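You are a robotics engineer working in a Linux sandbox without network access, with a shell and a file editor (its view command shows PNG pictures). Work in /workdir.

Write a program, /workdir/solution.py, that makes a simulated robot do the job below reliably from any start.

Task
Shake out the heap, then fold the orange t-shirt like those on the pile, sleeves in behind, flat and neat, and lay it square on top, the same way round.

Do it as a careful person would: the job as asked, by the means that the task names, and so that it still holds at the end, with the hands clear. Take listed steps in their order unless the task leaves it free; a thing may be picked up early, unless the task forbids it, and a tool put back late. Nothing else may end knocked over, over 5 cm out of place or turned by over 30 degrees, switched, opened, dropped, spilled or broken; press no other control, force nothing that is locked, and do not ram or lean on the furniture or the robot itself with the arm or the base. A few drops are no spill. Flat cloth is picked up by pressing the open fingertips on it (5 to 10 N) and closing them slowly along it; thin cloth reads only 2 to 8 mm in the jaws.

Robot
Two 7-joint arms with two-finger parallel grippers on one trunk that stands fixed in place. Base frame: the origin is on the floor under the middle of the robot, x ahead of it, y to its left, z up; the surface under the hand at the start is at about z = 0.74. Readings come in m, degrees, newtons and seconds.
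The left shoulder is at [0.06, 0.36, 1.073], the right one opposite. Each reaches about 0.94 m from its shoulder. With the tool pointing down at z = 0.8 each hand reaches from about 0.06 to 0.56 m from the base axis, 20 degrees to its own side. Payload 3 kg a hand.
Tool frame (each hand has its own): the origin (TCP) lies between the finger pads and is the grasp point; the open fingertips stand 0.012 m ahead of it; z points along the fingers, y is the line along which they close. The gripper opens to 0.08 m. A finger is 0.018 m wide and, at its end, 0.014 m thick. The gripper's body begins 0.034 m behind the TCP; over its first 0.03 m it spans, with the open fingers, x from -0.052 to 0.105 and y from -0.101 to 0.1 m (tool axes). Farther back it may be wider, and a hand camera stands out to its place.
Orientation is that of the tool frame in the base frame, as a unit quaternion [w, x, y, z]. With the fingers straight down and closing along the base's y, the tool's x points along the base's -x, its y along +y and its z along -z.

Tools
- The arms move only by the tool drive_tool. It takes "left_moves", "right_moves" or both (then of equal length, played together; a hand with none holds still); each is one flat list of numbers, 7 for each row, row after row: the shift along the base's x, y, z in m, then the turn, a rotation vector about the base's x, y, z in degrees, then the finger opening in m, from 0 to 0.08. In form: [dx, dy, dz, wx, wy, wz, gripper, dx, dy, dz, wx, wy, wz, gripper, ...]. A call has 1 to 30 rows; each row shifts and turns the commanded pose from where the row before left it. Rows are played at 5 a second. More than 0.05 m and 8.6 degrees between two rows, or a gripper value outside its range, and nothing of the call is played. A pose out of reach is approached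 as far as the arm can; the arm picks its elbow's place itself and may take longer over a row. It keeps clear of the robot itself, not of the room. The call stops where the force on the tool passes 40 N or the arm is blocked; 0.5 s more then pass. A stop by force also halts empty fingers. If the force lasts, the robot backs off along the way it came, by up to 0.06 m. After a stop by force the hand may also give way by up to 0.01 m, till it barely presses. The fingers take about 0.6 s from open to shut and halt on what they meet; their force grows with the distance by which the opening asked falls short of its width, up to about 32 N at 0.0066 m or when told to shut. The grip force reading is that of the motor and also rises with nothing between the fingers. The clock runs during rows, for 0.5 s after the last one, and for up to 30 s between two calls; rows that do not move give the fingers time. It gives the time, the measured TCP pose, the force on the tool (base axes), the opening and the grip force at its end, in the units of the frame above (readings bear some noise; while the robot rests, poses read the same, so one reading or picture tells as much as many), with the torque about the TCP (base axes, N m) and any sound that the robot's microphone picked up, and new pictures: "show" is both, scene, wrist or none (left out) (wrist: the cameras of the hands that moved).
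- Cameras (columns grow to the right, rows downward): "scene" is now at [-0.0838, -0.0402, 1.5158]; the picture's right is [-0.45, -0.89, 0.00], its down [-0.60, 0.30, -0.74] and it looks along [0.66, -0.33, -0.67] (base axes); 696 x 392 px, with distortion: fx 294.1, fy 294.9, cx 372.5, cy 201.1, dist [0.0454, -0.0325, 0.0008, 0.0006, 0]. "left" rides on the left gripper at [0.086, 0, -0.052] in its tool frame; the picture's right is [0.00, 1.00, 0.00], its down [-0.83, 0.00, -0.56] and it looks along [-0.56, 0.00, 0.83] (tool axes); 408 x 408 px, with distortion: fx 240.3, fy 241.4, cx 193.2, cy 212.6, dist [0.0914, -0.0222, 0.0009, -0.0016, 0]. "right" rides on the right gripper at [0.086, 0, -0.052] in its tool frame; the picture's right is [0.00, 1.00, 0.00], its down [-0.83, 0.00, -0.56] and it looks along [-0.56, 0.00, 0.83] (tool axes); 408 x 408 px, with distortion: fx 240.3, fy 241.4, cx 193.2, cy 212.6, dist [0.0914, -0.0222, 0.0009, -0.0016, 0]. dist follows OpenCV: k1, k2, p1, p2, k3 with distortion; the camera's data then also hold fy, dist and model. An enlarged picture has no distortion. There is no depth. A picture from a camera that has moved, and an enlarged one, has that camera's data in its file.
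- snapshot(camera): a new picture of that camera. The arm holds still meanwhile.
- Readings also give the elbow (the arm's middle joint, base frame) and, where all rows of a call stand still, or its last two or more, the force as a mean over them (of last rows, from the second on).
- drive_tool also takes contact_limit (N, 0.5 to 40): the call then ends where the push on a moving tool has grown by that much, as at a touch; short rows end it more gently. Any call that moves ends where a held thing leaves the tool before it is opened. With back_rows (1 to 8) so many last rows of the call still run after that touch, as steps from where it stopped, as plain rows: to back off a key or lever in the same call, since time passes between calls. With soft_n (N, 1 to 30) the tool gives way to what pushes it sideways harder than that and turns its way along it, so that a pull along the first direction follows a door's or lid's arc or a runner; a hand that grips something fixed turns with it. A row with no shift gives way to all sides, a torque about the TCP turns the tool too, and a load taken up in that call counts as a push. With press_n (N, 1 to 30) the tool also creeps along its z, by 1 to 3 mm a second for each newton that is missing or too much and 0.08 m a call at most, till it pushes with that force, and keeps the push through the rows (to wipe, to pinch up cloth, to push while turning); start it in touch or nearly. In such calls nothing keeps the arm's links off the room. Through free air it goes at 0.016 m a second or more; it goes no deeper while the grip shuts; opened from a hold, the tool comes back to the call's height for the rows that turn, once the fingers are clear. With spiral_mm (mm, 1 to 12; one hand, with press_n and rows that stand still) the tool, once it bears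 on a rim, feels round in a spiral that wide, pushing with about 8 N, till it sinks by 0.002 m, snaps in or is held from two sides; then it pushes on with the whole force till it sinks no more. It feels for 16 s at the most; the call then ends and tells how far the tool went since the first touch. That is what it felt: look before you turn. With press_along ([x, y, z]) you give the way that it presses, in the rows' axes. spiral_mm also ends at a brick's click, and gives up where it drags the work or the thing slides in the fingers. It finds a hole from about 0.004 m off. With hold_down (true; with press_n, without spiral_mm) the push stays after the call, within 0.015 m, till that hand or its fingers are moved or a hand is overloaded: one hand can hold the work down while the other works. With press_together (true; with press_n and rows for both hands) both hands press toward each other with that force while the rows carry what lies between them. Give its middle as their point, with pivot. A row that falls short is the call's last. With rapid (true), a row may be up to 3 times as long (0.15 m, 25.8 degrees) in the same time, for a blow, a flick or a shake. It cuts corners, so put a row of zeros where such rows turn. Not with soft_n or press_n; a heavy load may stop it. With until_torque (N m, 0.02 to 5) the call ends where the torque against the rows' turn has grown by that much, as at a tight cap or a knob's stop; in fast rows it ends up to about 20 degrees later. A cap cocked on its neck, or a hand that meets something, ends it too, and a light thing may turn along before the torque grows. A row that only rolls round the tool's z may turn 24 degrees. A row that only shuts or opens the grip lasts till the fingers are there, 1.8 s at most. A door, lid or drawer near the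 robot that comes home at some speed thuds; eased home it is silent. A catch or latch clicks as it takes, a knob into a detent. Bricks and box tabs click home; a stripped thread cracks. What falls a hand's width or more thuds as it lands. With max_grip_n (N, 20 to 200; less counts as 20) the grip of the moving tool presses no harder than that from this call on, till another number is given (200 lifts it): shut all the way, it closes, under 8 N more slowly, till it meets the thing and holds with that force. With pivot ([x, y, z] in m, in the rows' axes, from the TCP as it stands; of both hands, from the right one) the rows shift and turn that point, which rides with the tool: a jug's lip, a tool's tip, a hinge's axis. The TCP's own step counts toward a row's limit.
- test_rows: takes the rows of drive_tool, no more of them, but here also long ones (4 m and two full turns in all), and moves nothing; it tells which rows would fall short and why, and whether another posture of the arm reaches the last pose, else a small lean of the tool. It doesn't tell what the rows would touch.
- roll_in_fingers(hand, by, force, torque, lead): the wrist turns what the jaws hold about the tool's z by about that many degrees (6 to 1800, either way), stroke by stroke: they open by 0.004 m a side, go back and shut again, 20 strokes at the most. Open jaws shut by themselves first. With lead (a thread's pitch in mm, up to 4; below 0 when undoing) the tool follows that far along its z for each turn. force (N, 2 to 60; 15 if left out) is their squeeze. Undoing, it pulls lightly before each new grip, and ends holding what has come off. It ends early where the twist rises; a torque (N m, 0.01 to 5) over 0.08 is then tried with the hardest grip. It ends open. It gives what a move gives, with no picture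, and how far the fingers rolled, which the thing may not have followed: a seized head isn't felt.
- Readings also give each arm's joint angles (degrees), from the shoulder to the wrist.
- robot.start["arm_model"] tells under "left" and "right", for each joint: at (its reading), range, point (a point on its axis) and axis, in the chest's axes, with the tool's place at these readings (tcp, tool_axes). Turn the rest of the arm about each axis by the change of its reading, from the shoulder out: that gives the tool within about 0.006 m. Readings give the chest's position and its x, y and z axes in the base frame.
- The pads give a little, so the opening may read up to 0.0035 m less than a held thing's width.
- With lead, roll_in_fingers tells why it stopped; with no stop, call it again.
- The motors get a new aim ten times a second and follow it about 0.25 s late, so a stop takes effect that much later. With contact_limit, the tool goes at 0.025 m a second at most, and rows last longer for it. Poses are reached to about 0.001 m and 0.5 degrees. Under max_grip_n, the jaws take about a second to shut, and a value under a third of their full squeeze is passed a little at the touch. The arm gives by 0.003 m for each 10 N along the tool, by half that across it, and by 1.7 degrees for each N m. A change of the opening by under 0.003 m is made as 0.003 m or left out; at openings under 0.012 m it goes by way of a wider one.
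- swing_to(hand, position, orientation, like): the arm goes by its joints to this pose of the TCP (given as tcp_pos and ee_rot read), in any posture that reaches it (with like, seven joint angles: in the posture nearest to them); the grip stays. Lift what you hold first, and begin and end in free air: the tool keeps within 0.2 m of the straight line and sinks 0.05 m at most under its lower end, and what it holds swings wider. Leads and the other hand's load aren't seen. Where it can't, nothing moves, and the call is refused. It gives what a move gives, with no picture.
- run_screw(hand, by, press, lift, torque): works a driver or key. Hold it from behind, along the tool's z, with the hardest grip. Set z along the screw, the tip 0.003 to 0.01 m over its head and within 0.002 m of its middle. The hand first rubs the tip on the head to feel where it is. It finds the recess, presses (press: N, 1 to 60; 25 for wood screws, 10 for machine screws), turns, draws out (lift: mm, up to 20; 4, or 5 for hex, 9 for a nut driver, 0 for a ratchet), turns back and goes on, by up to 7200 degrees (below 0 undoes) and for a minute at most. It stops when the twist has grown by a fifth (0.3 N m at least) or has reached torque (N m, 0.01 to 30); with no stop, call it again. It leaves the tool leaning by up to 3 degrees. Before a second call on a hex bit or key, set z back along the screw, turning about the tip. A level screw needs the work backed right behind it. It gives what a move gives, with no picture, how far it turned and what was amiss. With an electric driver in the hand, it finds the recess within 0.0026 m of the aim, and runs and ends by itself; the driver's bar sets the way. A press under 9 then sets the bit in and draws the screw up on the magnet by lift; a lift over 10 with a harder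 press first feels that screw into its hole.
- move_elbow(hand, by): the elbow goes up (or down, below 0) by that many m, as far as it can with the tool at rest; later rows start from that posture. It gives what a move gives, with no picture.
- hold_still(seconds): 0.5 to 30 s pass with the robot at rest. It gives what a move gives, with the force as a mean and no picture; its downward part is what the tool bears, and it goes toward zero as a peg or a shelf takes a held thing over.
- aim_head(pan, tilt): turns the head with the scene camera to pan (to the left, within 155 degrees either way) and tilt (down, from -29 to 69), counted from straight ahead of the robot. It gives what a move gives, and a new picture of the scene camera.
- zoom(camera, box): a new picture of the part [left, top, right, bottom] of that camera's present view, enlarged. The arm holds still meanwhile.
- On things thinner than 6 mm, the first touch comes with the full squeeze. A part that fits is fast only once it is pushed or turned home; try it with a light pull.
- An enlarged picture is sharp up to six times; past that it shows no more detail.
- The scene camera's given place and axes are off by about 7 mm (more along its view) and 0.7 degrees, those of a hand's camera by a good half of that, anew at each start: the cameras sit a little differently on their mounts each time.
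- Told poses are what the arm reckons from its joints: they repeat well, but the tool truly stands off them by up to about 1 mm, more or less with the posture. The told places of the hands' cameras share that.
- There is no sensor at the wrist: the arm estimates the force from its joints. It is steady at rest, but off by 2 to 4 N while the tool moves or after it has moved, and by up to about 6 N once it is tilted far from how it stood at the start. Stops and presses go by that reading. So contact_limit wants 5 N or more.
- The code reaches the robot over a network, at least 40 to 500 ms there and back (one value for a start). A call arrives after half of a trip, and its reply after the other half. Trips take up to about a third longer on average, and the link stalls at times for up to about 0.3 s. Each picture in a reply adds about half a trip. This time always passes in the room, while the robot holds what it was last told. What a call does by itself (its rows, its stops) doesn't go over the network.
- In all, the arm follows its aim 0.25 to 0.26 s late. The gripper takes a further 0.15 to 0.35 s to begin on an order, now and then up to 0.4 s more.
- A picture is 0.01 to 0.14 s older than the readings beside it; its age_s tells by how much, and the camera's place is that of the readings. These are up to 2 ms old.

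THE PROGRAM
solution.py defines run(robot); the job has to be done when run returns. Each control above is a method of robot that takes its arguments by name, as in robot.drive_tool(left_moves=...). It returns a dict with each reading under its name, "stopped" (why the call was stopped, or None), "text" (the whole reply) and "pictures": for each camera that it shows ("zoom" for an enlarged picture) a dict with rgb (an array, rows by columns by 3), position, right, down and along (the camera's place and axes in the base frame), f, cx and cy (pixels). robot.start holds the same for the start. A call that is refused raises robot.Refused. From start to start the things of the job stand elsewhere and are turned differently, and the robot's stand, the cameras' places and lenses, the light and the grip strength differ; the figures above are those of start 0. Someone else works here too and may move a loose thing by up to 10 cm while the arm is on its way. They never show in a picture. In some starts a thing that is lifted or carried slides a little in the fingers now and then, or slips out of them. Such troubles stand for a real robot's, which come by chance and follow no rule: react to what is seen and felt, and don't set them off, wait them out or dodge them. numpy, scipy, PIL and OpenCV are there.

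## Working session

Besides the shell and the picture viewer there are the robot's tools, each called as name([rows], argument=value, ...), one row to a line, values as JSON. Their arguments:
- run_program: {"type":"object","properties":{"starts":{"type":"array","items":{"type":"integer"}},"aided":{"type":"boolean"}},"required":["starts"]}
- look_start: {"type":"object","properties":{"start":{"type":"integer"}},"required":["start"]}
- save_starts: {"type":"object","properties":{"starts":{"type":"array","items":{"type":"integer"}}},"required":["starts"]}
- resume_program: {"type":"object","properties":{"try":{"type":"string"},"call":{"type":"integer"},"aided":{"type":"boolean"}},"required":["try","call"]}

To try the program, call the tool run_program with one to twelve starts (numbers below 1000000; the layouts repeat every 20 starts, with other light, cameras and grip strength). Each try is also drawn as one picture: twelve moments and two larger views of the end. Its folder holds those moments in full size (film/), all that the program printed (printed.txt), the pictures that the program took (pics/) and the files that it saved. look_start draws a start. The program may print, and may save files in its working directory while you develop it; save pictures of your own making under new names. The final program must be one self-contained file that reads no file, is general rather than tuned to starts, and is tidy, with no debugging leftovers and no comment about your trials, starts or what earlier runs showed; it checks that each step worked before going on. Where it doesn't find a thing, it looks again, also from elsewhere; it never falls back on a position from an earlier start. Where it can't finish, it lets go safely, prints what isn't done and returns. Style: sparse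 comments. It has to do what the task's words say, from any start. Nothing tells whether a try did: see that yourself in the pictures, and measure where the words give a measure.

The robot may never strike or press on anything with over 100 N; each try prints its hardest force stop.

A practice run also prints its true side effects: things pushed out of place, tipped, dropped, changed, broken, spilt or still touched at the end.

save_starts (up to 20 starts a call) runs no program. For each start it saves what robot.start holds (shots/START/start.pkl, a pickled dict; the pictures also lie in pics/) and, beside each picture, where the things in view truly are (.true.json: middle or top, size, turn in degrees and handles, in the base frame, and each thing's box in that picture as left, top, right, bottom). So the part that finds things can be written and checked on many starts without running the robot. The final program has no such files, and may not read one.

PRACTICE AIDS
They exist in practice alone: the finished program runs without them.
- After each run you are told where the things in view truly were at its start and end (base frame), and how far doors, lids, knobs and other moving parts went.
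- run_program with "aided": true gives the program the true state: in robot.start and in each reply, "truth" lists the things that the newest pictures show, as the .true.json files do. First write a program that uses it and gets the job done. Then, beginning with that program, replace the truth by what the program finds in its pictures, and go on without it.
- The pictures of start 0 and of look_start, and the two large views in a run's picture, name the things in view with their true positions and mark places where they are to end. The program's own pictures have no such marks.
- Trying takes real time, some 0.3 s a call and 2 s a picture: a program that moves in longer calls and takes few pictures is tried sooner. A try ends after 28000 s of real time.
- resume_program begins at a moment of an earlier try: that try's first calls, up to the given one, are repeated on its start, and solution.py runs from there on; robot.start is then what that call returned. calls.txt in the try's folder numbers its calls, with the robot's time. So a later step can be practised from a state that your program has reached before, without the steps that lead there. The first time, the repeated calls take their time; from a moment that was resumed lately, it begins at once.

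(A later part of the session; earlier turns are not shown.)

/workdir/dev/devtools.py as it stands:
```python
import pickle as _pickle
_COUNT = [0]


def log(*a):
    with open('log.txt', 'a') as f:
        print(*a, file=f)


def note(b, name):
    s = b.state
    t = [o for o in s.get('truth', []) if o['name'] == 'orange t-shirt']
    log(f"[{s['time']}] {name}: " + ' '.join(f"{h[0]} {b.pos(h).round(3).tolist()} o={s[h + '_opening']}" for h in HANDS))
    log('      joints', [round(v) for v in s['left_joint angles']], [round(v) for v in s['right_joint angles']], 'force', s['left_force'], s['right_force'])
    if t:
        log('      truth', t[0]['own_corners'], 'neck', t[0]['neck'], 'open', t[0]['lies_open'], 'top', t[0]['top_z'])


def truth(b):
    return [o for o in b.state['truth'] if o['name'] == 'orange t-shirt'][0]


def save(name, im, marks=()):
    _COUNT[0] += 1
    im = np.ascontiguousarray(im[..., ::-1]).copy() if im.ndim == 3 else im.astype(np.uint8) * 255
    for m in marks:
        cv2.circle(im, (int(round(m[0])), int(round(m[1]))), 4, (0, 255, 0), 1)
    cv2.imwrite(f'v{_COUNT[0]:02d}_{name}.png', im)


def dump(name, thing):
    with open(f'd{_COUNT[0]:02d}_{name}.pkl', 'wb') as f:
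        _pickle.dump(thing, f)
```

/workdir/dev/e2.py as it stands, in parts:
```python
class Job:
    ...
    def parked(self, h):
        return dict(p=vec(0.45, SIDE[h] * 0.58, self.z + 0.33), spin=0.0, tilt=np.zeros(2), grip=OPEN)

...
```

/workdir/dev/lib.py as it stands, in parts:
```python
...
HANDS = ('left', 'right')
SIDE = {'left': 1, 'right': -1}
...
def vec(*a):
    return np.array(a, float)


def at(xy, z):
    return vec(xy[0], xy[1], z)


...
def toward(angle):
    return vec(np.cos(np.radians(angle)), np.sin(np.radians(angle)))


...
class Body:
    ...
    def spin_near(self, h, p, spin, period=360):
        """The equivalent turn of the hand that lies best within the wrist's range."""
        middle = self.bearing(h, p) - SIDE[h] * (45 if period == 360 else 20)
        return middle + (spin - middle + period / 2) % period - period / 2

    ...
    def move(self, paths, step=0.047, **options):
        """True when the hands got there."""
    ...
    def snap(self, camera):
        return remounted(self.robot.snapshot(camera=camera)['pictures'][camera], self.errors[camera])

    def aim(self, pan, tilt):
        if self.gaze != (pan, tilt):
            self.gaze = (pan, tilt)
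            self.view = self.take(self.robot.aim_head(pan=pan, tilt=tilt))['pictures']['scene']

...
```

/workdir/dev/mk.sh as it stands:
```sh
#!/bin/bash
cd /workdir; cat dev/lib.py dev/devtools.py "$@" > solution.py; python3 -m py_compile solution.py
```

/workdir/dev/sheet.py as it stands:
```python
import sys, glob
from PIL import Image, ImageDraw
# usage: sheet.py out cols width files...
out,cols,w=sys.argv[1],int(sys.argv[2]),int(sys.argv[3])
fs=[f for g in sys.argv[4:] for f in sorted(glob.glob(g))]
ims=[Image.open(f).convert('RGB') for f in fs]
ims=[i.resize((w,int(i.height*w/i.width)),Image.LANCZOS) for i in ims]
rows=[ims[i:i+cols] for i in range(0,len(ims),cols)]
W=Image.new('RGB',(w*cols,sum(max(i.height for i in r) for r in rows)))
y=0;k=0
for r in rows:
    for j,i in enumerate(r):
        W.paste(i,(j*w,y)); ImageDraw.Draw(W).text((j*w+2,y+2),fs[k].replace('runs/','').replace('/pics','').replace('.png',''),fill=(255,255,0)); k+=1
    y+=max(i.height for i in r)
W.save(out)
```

View /workdir/pics/a.png

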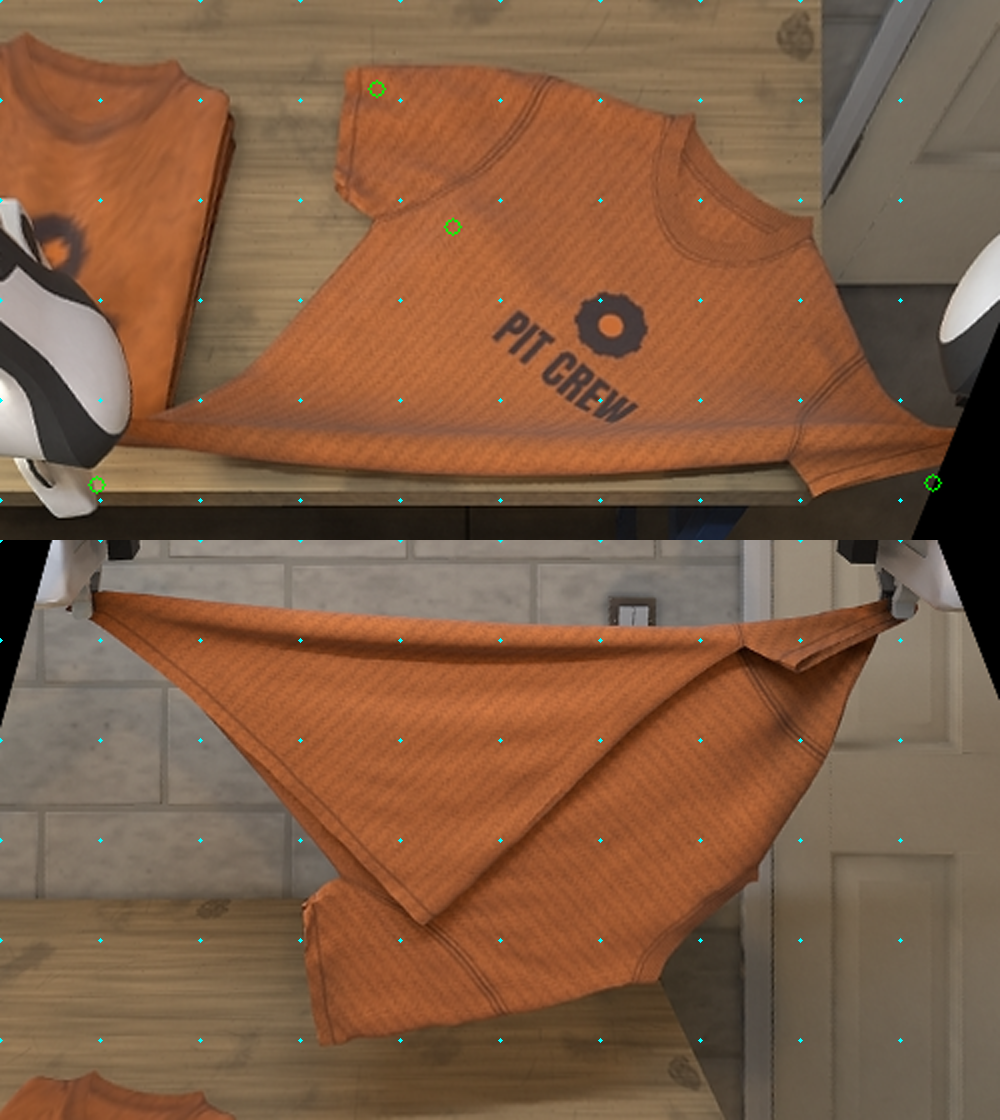

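```bash
cd /workdir; cp dev/e2.py dev/e2a.py; cat >> dev/e2a.py <<'EOF'


def run(robot):
    job = Job(robot)
    b = job.b
    st = [round(v, 3) for v in robot.start['left_tcp_pos']][0]
    b.move({h: [job.parked(h)] for h in HANDS})
    b.aim(0, 40)
    z = 0.97
    def pair(x, y, head, gap=0.22, t=0):
        d = toward(head)
        return {h: [dict(p=at(vec(x, y) + SIDE[h] * d * gap / 2, z), spin=b.spin_near(h, vec(x, y), head + (180 if h == 'left' else 0)), tilt=-SIDE[h] * d * t, grip=0.04)] for h in HANDS}
    if st == 0.626 or st == 0.627:
        seq = [(0.53, 0.1, 90), (0.53, 0.15, 135), (0.53, 0.15, 160), (0.53, 0.15, 180), (0.53, 0.05, 180), (0.53, -0.05, 180), (0.53, -0.12, 180), (0.53, -0.2, 180)]
    elif st == 0.63:
        seq = [(0.53, 0.1, 90, .22, 15), (0.53, 0.15, 135, .22, 15), (0.53, 0.15, 160, .22, 15), (0.53, 0.15, 180, .22, 15), (0.53, 0.05, 180, .22, 15), (0.53, -0.05, 180, .22, 15), (0.53, -0.12, 180, .22, 15), (0.53, -0.2, 180, .22, 15)]
    elif st == 0.671:
        seq = [(0.55, 0.1, 90), (0.55, 0.15, 45), (0.55, 0.15, 20), (0.55, 0.15, 0), (0.55, 0.05, 0), (0.55, -0.05, 0), (0.55, -0.12, 0), (0.55, -0.2, 0)]
    else:
        seq = [(0.58, 0.1, 90), (0.58, 0.15, 135), (0.58, 0.15, 160), (0.58, 0.15, 180), (0.58, -0.05, 170), (0.58, -0.1, 165), (0.58, -0.15, 160), (0.58, -0.2, 155), (0.58, -0.2, 165), (0.58, -0.2, 180)]
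    for s in seq:
        ok = b.move(pair(*s))
        log(s, ok, b.state['left_joint angles'], b.state['right_joint angles'])
        if not ok:
            log(b.state['text'][:200])
            break
    b.snap('scene')
EOF
dev/mk.sh dev/e2a.py
```

```text
(no output)
```

run_program(starts=[0,1,2,3])

```text
start 0: the program ran to its end; ended at 14 s after 8 calls; force stops 0; side effects: none; picture: runs/007_start0/film.png
truly, at the start (base frame, m): orange t-shirt middle [0.632, -0.167, 0.784], its own corners (two of the hem, then the upper outer ends) [[0.538, -0.175, 0.743], [0.642, -0.149, 0.742], [0.551, -0.292, 0.752], [0.563, -0.108, 0.741]], the middle of its top edge [0.741, -0.199, 0.744], 12% lying open; folded orange t-shirt middle [0.582, 0.372, 0.769], turned -95.0 degrees; folded orange t-shirt middle [0.599, 0.369, 0.749], turned -98.0 degrees
truly, at the end (base frame, m): orange t-shirt middle [0.632, -0.167, 0.784], its own corners (two of the hem, then the upper outer ends) [[0.538, -0.175, 0.743], [0.642, -0.149, 0.742], [0.551, -0.292, 0.752], [0.563, -0.108, 0.741]], the middle of its top edge [0.741, -0.199, 0.744], 12% lying open; folded orange t-shirt middle [0.582, 0.372, 0.769], turned -95.0 degrees; folded orange t-shirt middle [0.599, 0.369, 0.749], turned -98.0 degrees

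start 1: the program ran to its end; ended at 25 s after 11 calls; force stops 0; side effects: none; picture: runs/007_start1/film.png
truly, at the start (base frame, m): orange t-shirt middle [0.632, -0.167, 0.784], its own corners (two of the hem, then the upper outer ends) [[0.538, -0.175, 0.743], [0.642, -0.149, 0.742], [0.551, -0.292, 0.752], [0.563, -0.108, 0.741]], the middle of its top edge [0.741, -0.199, 0.744], 12% lying open; folded orange t-shirt middle [0.594, 0.365, 0.769], turned -101.0 degrees; folded orange t-shirt middle [0.61, 0.368, 0.749], turned -104.0 degrees
truly, at the end (base frame, m): orange t-shirt middle [0.632, -0.167, 0.784], its own corners (two of the hem, then the upper outer ends) [[0.538, -0.175, 0.743], [0.642, -0.149, 0.742], [0.551, -0.292, 0.752], [0.563, -0.108, 0.741]], the middle of its top edge [0.741, -0.199, 0.744], 12% lying open

start 2: the program ran to its end; ended at 22 s after 11 calls; force stops 0; side effects: none; picture: runs/007_start2/film.png
truly, at the start (base frame, m): orange t-shirt middle [0.649, -0.212, 0.784], its own corners (two of the hem, then the upper outer ends) [[0.742, -0.205, 0.743], [0.638, -0.231, 0.742], [0.729, -0.087, 0.752], [0.717, -0.272, 0.741]], the middle of its top edge [0.539, -0.181, 0.744], 12% lying open; folded orange t-shirt middle [0.582, 0.358, 0.769], turned -99.0 degrees; folded orange t-shirt middle [0.598, 0.359, 0.749], turned -102.0 degrees
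truly, at the end (base frame, m): orange t-shirt middle [0.649, -0.212, 0.784], its own corners (two of the hem, then the upper outer ends) [[0.742, -0.205, 0.743], [0.638, -0.231, 0.742], [0.729, -0.087, 0.752], [0.717, -0.272, 0.741]], the middle of its top edge [0.539, -0.181, 0.744], 12% lying open

start 3: the program ran to its end; ended at 15 s after 7 calls; force stops 0; side effects: none; picture: runs/007_start3/film.png
truly, at the start (base frame, m): orange t-shirt middle [0.632, -0.167, 0.784], its own corners (two of the hem, then the upper outer ends) [[0.538, -0.175, 0.743], [0.642, -0.149, 0.742], [0.551, -0.292, 0.752], [0.563, -0.108, 0.741]], the middle of its top edge [0.741, -0.199, 0.744], 12% lying open; folded orange t-shirt middle [0.57, 0.335, 0.769], turned -95.0 degrees; folded orange t-shirt middle [0.586, 0.332, 0.749], turned -98.0 degrees
truly, at the end (base frame, m): orange t-shirt middle [0.632, -0.167, 0.784], its own corners (two of the hem, then the upper outer ends) [[0.538, -0.175, 0.743], [0.642, -0.149, 0.742], [0.551, -0.292, 0.752], [0.563, -0.108, 0.741]], the middle of its top edge [0.741, -0.199, 0.744], 12% lying open; folded orange t-shirt middle [0.57, 0.335, 0.769], turned -95.0 degrees; folded orange t-shirt middle [0.586, 0.332, 0.749], turned -98.0 degrees
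```

```bash
cd /workdir; for d in runs/007_*; do echo == $d; cat $d/log.txt | cut -c1-250; done; python3 dev/sheet.py pics/a.png 2 696 $(for d in runs/007_*; do ls $d/pics/*scene.png | tail -1; done)
```

```text
== runs/007_start0
(0.53, 0.1, 90) True [16.8, -1.3, 0.9, 136.2, -0.1, 45.3, -72.2] [26.6, 13.3, 10.6, 117.1, -3.2, 50.1, -51.0]
(0.53, 0.15, 135) True [14.4, -14.4, 4.3, 150.9, 1.7, 43.2, -27.6] [25.1, 32.7, 16.3, 88.4, -10.1, 60.6, -91.2]
(0.53, 0.15, 160) True [14.2, -15.9, 11.2, 152.2, 4.4, 43.8, 1.6] [25.8, 43.0, 19.9, 72.1, -14.3, 67.4, -113.6]
(0.53, 0.15, 180) True [13.8, -14.9, 15.4, 150.9, 6.1, 43.6, 19.0] [24.4, 47.3, 26.1, 68.0, -21.0, 63.8, -129.4]
  short left [0.42 0.05 0.97] [0.4204 0.0631 0.9705] [16.4, -5.9, 23.2, 141.2, 2.6, 44.2, 36.7]
(0.53, 0.05, 180) False [16.4, -5.9, 23.2, 141.2, 2.6, 44.2, 36.7] [12.9, 37.9, 29.4, 83.7, -19.5, 63.7, -134.0]
time: 14.3
left_tcp_pos: [0.4204, 0.0631, 0.9705]
left_ee_rot: [0.003, 0.009, 1.0, 0.003]
left_force: [1.2, -0.6, -0.5]
left_torque: [0.06, 0.18, 0.03]
left_opening: 0.04
left_grasp_force: 0.1
left_jo
== runs/007_start1
(0.53, 0.1, 90, 0.22, 15) True [21.9, -2.6, -7.7, 138.9, 22.0, 41.9, -92.0] [25.9, 10.3, 8.8, 123.8, 17.1, 38.6, -68.0]
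(0.53, 0.15, 135, 0.22, 15) True [16.8, -18.5, 1.6, 159.4, 16.0, 26.7, -40.1] [23.5, 34.2, 14.3, 85.9, 7.7, 63.5, -103.2]
(0.53, 0.15, 160, 0.22, 15) True [9.8, -21.9, 18.2, 162.6, 11.4, 23.8, -2.1] [26.9, 50.6, 16.8, 57.4, -0.4, 81.1, -121.5]
(0.53, 0.15, 180, 0.22, 15) True [1.8, -21.0, 32.9, 159.0, 6.6, 26.5, 28.2] [25.9, 46.4, 20.3, 68.2, -4.5, 62.5, -138.1]
(0.53, 0.05, 180, 0.22, 15) True [-3.5, -11.0, 46.8, 147.6, -4.3, 29.3, 47.2] [21.1, 45.5, 19.1, 65.8, -4.9, 82.5, -142.6]
(0.53, -0.05, 180, 0.22, 15) True [-4.1, 6.7, 54.7, 132.2, -28.1, 37.5, 71.6] [13.2, 34.2, 16.9, 84.0, -2.3, 76.5, -150.8]
(0.53, -0.12, 180, 0.22, 15) True [7.2, 19.2, 50.6, 119.2, -39.4, 46.3, 82.5] [7.5, 28.2, 16.2, 93.3, -1.8, 73.1, -156.8]
(0.53, -0.2, 180, 0.22, 15) True [19.7, 31.0, 46.0, 103.2, -44.3, 54.6, 86.1] [1.5, 23.9, 14.5, 99.7, -1.9, 71.4, -163.4]
== runs/007_start2
(0.55, 0.1, 90) True [18.4, 1.8, -1.1, 132.6, -0.4, 45.7, -72.6] [24.5, 15.7, 11.6, 113.8, -4.1, 50.7, -51.5]
(0.55, 0.15, 45) True [13.1, 12.5, 0.0, 117.9, -0.1, 49.5, -122.0] [36.1, 15.0, 10.8, 114.7, -3.7, 50.5, 3.6]
(0.55, 0.15, 20) True [-17.9, 22.5, 37.1, 109.0, -16.4, 54.2, -133.0] [41.8, 17.0, 9.5, 111.6, -3.2, 51.7, 33.1]
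(0.55, 0.15, 0) True [-39.5, 49.3, 73.5, 102.2, -50.9, 69.7, -130.6] [46.4, 21.2, 7.6, 105.5, -3.4, 53.5, 55.3]
(0.55, 0.05, 0) True [-24.0, 52.8, 69.7, 91.8, -51.6, 72.9, -125.0] [41.2, 9.0, 6.3, 122.8, -1.4, 48.1, 48.1]
(0.55, -0.05, 0) True [-6.4, 57.6, 64.6, 76.2, -51.3, 76.6, -122.7] [36.1, -1.6, 3.1, 136.9, 0.1, 44.7, 39.4]
(0.55, -0.12, 0) True [4.8, 62.4, 62.8, 64.5, -54.4, 77.3, -120.2] [32.5, -8.3, -0.4, 144.6, -0.1, 43.6, 32.4]
(0.55, -0.2, 0) True [9.9, 64.3, 60.5, 64.3, -60.8, 60.4, -114.0] [30.6, -14.6, -7.9, 151.0, -2.9, 43.5, 24.8]
== runs/007_start3
(0.58, 0.1, 90) True [16.3, 6.0, -0.3, 127.1, -0.1, 47.1, -73.7] [21.7, 19.7, 13.2, 107.9, -5.7, 52.8, -52.2]
(0.58, 0.15, 135) True [16.5, -6.2, 0.3, 142.2, -0.1, 44.0, -28.2] [22.5, 41.6, 19.0, 74.3, -13.7, 66.5, -92.6]
(0.58, 0.15, 160) True [17.4, -8.0, 5.1, 144.3, 1.0, 43.5, 1.7] [22.7, 47.4, 22.6, 67.2, -18.8, 61.3, -114.6]
  short left [0.47 0.15 0.97] [0.4743 0.1721 0.9698] [17.7, -7.3, 6.7, 143.4, 1.4, 43.9, 11.4]
  short right [0.69 0.15 0.97] [0.6881 0.1377 0.9686] [9.8, 57.4, 49.1, 65.1, -45.6, 62.1, -116.5]
(0.58, 0.15, 180) False [17.7, -7.3, 6.7, 143.4, 1.4, 43.9, 11.4] [9.8, 57.4, 49.1, 65.1, -45.6, 62.1, -116.5]
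time: 15.3
left_tcp_pos: [0.4743, 0.1721, 0.9698]
left_ee_rot: [-0.001, 0.104, 0.995, -0.001]
left_force: [-0.4, -0.2, 0.0]
left_torque: [0.13, -0.01, 0.01]
left_opening: 0.04
left_grasp_force: 0.1
le
```

View /workdir/pics/a.png

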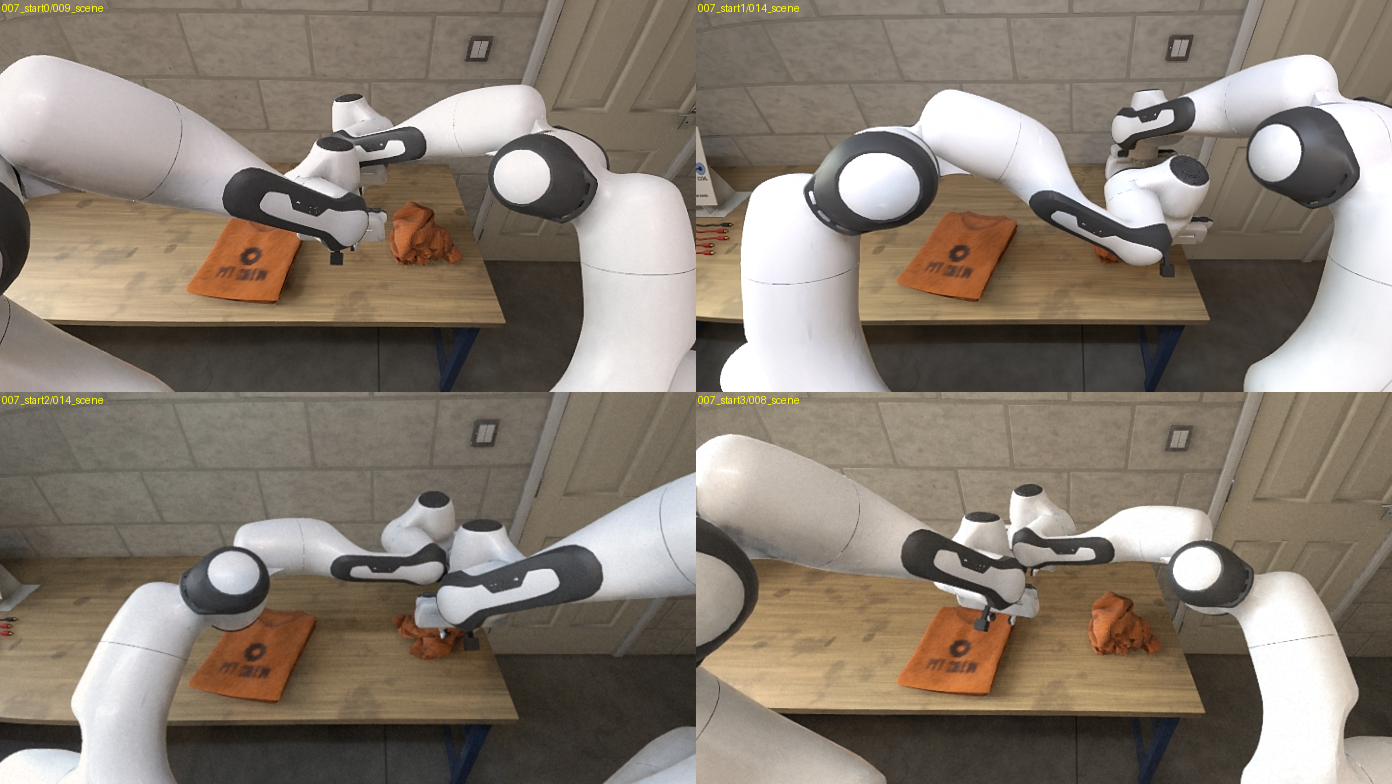

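```bash
cd /workdir; ls; ls dev runs; cat dev/lib.py
```

```text
__pycache__
dev
pics
runs
shots
solution.py
start0
dev:
col.py
devtools.py
e1.py
e2.py
e2a.py
fake.py
geo.py
lib.py
meas.py
mk.sh
sheet.py

runs:
002_start1
003_start0
004_start0
004_start2
004_start3
004_start5
005_start0
005_start16
005_start19
005_start4
005_start5
005_start7
006_start0
006_start1
006_start10
006_start11
006_start14
006_start2
006_start3
006_start4
006_start5
006_start6
006_start7
006_start8
007_start0
007_start1
007_start2
007_start3
import numpy as np
import cv2
from scipy.optimize import least_squares
from scipy.spatial.transform import Rotation as Rot

HANDS = ('left', 'right')
SIDE = {'left': 1, 'right': -1}
OTHER = {'left': 'right', 'right': 'left'}
OPEN = 0.08
TIP = 0.012
UP = np.array([0.0, 0.0, 1.0])
DOWNWARD = Rot.from_euler('y', 180, degrees=True)


class Retry(Exception):
    """A step did not work out."""


def vec(*a):
    return np.array(a, float)


def at(xy, z):
    return vec(xy[0], xy[1], z)


def norm(v):
    return float(np.linalg.norm(v))


def unit(v):
    return np.asarray(v, float) / max(norm(v), 1e-9)


def heading(v):
    return float(np.degrees(np.arctan2(v[1], v[0])))


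def toward(angle):
    return vec(np.cos(np.radians(angle)), np.sin(np.radians(angle)))


def wrap(a):
    return (a + 180) % 360 - 180


# ---------------------------------------------------------------- pictures

def project(pic, points):
    d = np.asarray(points, float) - pic['position']
    z = np.maximum(d @ pic['along'], 1e-3)
    x, y = d @ pic['right'] / z, d @ pic['down'] / z
    k = pic.get('dist')
    if k is not None:
        r2 = np.minimum(x * x + y * y, 2.5)
        g = 1 + k[0] * r2 + k[1] * r2 * r2
        x, y = (x * g + 2 * k[2] * x * y + k[3] * (r2 + 2 * x * x),
                y * g + k[2] * (r2 + 2 * y * y) + 2 * k[3] * x * y)
    return np.stack([pic['cx'] + pic['f'] * x, pic['cy'] + pic.get('fy', pic['f']) * y], -1)


def axes(pic):
    return np.stack([pic['right'], pic['down'], pic['along']], 1)


def remounted(pic, error):
    """The picture with its camera shifted and turned on its mount."""
    old = axes(pic)
    new = old @ Rot.from_rotvec(error[3:]).as_matrix()
    return dict(pic, position=pic['position'] + old @ error[:3], right=new[:, 0], down=new[:, 1], along=new[:, 2])


def onto_level(eye, points, z):
    """Slides points along their lines of sight to the height z."""
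    d = np.asarray(points, float) - eye
    return eye + d * ((z - eye[2]) / d[..., 2:])


class Sheet:
    """A plane sampled as an image."""

    def __init__(self, origin, rows, cols, size, res):
        self.origin, self.rows, self.cols, self.res = origin, rows, cols, res
        self.shape = (int(size[0] / res), int(size[1] / res))
        r, c = np.indices(self.shape)
        self.grid = self.point(np.stack([c, r], -1))

    def point(self, px):
        px = np.asarray(px, float)
        return self.origin + self.res * (px[..., :1] * self.cols + px[..., 1:] * self.rows)

    def pixel(self, p):
        d = np.asarray(p, float) - self.origin
        return np.stack([d @ self.cols, d @ self.rows], -1) / self.res

    def paint(self, pic):
        uv = project(pic, self.grid).astype(np.float32)
        h, w = pic['rgb'].shape[:2]
        seen = (uv[..., 0] >= 0) & (uv[..., 0] <= w - 1) & (uv[..., 1] >= 0) & (uv[..., 1] <= h - 1)
        return cv2.remap(pic['rgb'], uv[..., 0], uv[..., 1], cv2.INTER_LINEAR), seen


def table_sheet(z):
    return Sheet(vec(1.1, 0.7, z), vec(-1, 0, 0), vec(0, -1, 0), (0.9, 1.3), 0.002)


def redness(rgb):
    im = cv2.GaussianBlur(rgb.astype(np.float32), (0, 0), 0.8)
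    return np.log((im[..., 0] + 4) / (im[..., 1] + 4))


def yellowness(rgb):
    im = cv2.GaussianBlur(rgb.astype(np.float32), (0, 0), 1.2)
    return np.log((im[..., 0] + 4) / (im[..., 2] + 4))


def disc(r):
    return cv2.getStructuringElement(cv2.MORPH_ELLIPSE, (2 * r + 1, 2 * r + 1))


def grow(mask, r):
    return cv2.dilate(mask.astype(np.uint8), disc(r)) > 0


def shrink(mask, r):
    return cv2.erode(mask.astype(np.uint8), disc(r)) > 0


def blobs(mask, least):
    _, labels, stats, _ = cv2.connectedComponentsWithStats(mask.astype(np.uint8))
    return [labels == i for i in np.argsort(-stats[1:, 4]) + 1 if stats[i, 4] >= least]


def fill(mask):
    outlines, _ = cv2.findContours(mask.astype(np.uint8), cv2.RETR_EXTERNAL, cv2.CHAIN_APPROX_NONE)
    return cv2.drawContours(np.zeros(mask.shape, np.uint8), outlines, -1, 1, -1) > 0


def outline(mask):
    outlines, _ = cv2.findContours(mask.astype(np.uint8), cv2.RETR_EXTERNAL, cv2.CHAIN_APPROX_NONE)
    return max(outlines, key=len)[:, 0].astype(float)


def wood_grain(sheet, pic):
    """The fine pattern of the bare table top, and where it is seen."""
    im, seen = sheet.paint(pic)
    red, yellow = redness(im), yellowness(im)
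    tinted = seen & (yellow > 0.25)
    level = np.percentile(red[tinted], 35) if tinted.any() else 0.0
    bare = shrink(tinted & (red < level + 0.15), 4)
    grey = np.log(im.astype(np.float32).sum(-1) + 10)
    return cv2.GaussianBlur(grey, (0, 0), 1.2) - cv2.GaussianBlur(grey, (0, 0), 6), bare


def grain_matches(sheet, one, two, half=20, reach=20):
    """Pairs of points on the sheet that show the same spot of the table in two views."""
    (a, bare_a), (b, bare_b) = one, two
    pairs, m = [], half + reach
    for r in range(m, sheet.shape[0] - m, 16):
        for c in range(m, sheet.shape[1] - m, 16):
            window = np.s_[r - half:r + half + 1, c - half:c + half + 1]
            if not (bare_a[window].all() and bare_b[window].mean() > 0.9):
                continue
            score = cv2.matchTemplate(b[r - m:r + m + 1, c - m:c + m + 1], a[window], cv2.TM_CCOEFF_NORMED)
            _, best, _, (x, y) = cv2.minMaxLoc(score)
            if best < 0.6 or not (0 < x < 2 * reach and 0 < y < 2 * reach):
                continue
            (l, _, rr), (u, _, d) = score[y, x - 1:x + 2], score[y - 1:y + 2, x]
            dx = 0.5 * (l - rr) / min(l + rr - 2 * best, -1e-6)
            dy = 0.5 * (u - d) / min(u + d - 2 * best, -1e-6)
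            pairs.append([(c, r), (c + x + dx - reach, r + y + dy - reach)])
    return sheet.point(np.array(pairs).reshape(-1, 2, 2))


def calibrate(head, views, z):
    """Mount errors of the cameras and the table's height, from the grain that they all see."""
    names = ('scene',) + HANDS
    errors = {n: np.zeros(6) for n in names}
    sigma = np.concatenate([[0.006] * 3, [0.01] * 3] + [[0.003] * 3, [0.006] * 3] * 2 + [[0.001]])
    prior = z
    for _ in range(2):
        sheet = table_sheet(z)
        shown = remounted(head, errors['scene'])
        grain = wood_grain(sheet, shown)
        rays = []
        for name, pic in views:
            fixed = remounted(pic, errors[name])
            pairs = grain_matches(sheet, wood_grain(sheet, fixed), grain)
            if len(pairs):
                rays.append((name, pic, (pairs[:, 0] - fixed['position']) @ axes(fixed),
                             (pairs[:, 1] - shown['position']) @ axes(shown)))

        def unpack(x):
            x = x * sigma
            return {n: x[6 * i:6 * i + 6] for i, n in enumerate(names)}, prior + x[-1]

        def hit(pic, error, dirs, level):
            pic = remounted(pic, error)
            return onto_level(pic['position'], pic['position'] + dirs @ axes(pic).T, level)[:, :2]

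        def misfit(x):
            e, level = unpack(x)
            gaps = [(hit(pic, e[n], own, level) - hit(head, e['scene'], heads, level)).ravel() / 0.001
                    for n, pic, own, heads in rays]
            return np.concatenate([0.5 * x] + gaps)

        fit = least_squares(misfit, np.zeros(19), loss='soft_l1')
        errors, z = unpack(fit.x)
    log('calibration', [len(r[2]) for r in rays], np.median(abs(fit.fun[19:])).round(2), round(z, 4), {n: e.round(4).tolist() for n, e in errors.items()})  # dev
    return errors, z


# ------------------------------------------------------------------- arms

class Body:
    """Moves the hands through waypoints and takes corrected pictures."""

    def __init__(self, robot):
        self.robot = robot
        self.state = dict(robot.start)
        self.grip = {h: OPEN if self.state[h + '_opening'] > 0.03 else 0.0 for h in HANDS}
        chest = np.array(self.state['chest position'], float)
        self.shoulder = {h: chest + vec(0.06, 0.36 * SIDE[h], 0) for h in HANDS}
        self.errors = {n: np.zeros(6) for n in ('scene',) + HANDS}
        self.view = None
        self.gaze = None

    def pos(self, h):
        return np.array(self.state[h + '_tcp_pos'], float)

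    def rot(self, h):
        w, x, y, z = self.state[h + '_ee_rot']
        return Rot.from_quat([x, y, z, w])

    def bearing(self, h, p):
        return heading(p[:2] - self.shoulder[h][:2])

    def spin_near(self, h, p, spin, period=360):
        """The equivalent turn of the hand that lies best within the wrist's range."""
        middle = self.bearing(h, p) - SIDE[h] * (45 if period == 360 else 20)
        return middle + (spin - middle + period / 2) % period - period / 2

    def spin(self, h):
        x, y, z, w = (self.rot(h) * DOWNWARD.inv()).as_quat()
        return self.spin_near(h, self.pos(h), np.degrees(2 * np.arctan2(z, w)))

    def lean(self, h, p):
        """How far the fingers must point away from the shoulder for the wrist to reach p."""
        d = p - self.shoulder[h]
        a = np.radians(np.arange(0, 80.0, 0.25))
        span = np.hypot(norm(d[:2]) - 0.207 * np.sin(a) - 0.0885 * np.cos(a), d[2] + 0.207 * np.cos(a) - 0.0885 * np.sin(a))
        easy = np.nonzero(span <= np.interp(d[2], [-0.22, 0.0, 0.3, 0.5], [0.695, 0.655, 0.655, 0.67]))[0]
        return float(np.degrees(a[easy[0] if len(easy) else np.argmin(span)]))

    def attitude(self, h, p, spin, tilt):
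        """Fingers down, turned by spin; tilt is a level vector in degrees toward which they point."""
        out = toward(self.bearing(h, p))
        lean = self.lean(h, p)
        if lean > 0:
            tilt = tilt + out * max(0.0, lean - tilt @ out)
        return Rot.from_rotvec([tilt[1], -tilt[0], 0], degrees=True) * Rot.from_euler('z', spin, degrees=True) * DOWNWARD

    def rows(self, paths, step):
        """paths: hand -> list of dicts with any of p, spin, tilt and grip."""
        rows = {h: [] for h in paths}
        now = {h: dict(p=self.pos(h), spin=self.spin(h), tilt=None, grip=self.grip[h]) for h in paths}
        last = {h: (self.pos(h), self.rot(h)) for h in paths}
        for h, state in now.items():
            z = self.rot(h).as_matrix()[:, 2]
            tilt = unit(z[:2]) * np.degrees(np.arccos(np.clip(-z[2], -1, 1)))
            rest = tilt - toward(self.bearing(h, state['p'])) * self.lean(h, state['p'])
            state['tilt'] = tilt if norm(rest) > 3 else np.zeros(2)
        for i in range(max(len(p) for p in paths.values())):
            goal = {h: {**now[h], **(paths[h][i] if i < len(paths[h]) else {})} for h in paths}

            def poses(t):
                mixed = {h: [now[h][k] + (goal[h][k] - now[h][k]) * t for k in ('p', 'spin', 'tilt')] for h in paths}
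                return {h: (m[0], self.attitude(h, *m)) for h, m in mixed.items()}

            def steps(a, b):
                return {h: (b[h][0] - a[h][0], (b[h][1] * a[h][1].inv()).as_rotvec(degrees=True)) for h in paths}

            def effort(moves, shift, turn):
                return max(max(norm(d) / shift, norm(w) / turn) for d, w in moves.values())

            ts = np.linspace(0, 1, 13)
            fine = [poses(t) for t in ts]
            spent = np.cumsum([0] + [effort(steps(a, b), step, 8.0) + 1e-6 for a, b in zip(fine, fine[1:])])
            for t in np.interp(np.linspace(0, spent[-1], max(1, int(np.ceil(spent[-1] - 0.01))) + 1)[1:], spent, ts):
                moves = steps(last, poses(t))
                parts = max(1, int(np.ceil(effort(moves, 0.0499, 8.55))))
                for h, (d, w) in moves.items():
                    rows[h] += [[*d / parts, *w / parts, goal[h]['grip']]] * parts
                last = poses(t)
            now = goal
        return rows, {h: now[h]['p'] for h in paths}

    def take(self, reply):
        self.state.update(reply)
        return reply

    def play(self, rows, **options):
        for i in range(0, len(next(iter(rows.values()))), 30):
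            moves = {h + '_moves': [float(v) for row in r[i:i + 30] for v in row] for h, r in rows.items()}
            reply = self.take(self.robot.drive_tool(**moves, **options))
            for h, r in rows.items():
                self.grip[h] = r[i:i + 30][-1][6]
            if reply['stopped']:
                log('  stopped:', reply['stopped'])  # dev
                break
        return reply

    def move(self, paths, step=0.047, **options):
        """True when the hands got there."""
        rows, goals = self.rows(paths, step)
        self.play(rows, **options)
        missed = [h for h in goals if norm(goals[h] - self.pos(h)) > 0.012]
        for h in missed:  # dev
            log('  short', h, goals[h].round(3), self.pos(h), self.state[h + '_joint angles'])  # dev
        return not missed

    def holds(self, h):
        return self.grip[h] == 0 and self.state[h + '_opening'] > 0.0008

    def snap(self, camera):
        return remounted(self.robot.snapshot(camera=camera)['pictures'][camera], self.errors[camera])

    def aim(self, pan, tilt):
        if self.gaze != (pan, tilt):
            self.gaze = (pan, tilt)
            self.view = self.take(self.robot.aim_head(pan=pan, tilt=tilt))['pictures']['scene']

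    def zoom(self, points):
        """An enlarged head picture that takes in the points."""
        uv = project(self.view, points)
        size = vec(*self.view['rgb'].shape[1::-1])
        low, high = np.clip(uv.min(0), 0, size - 20), np.clip(uv.max(0), 20, size)
        reply = self.robot.zoom(camera='scene', box=[int(v) for v in (*low, *high)])
        return remounted(reply['pictures']['zoom'], self.errors['scene'])
```

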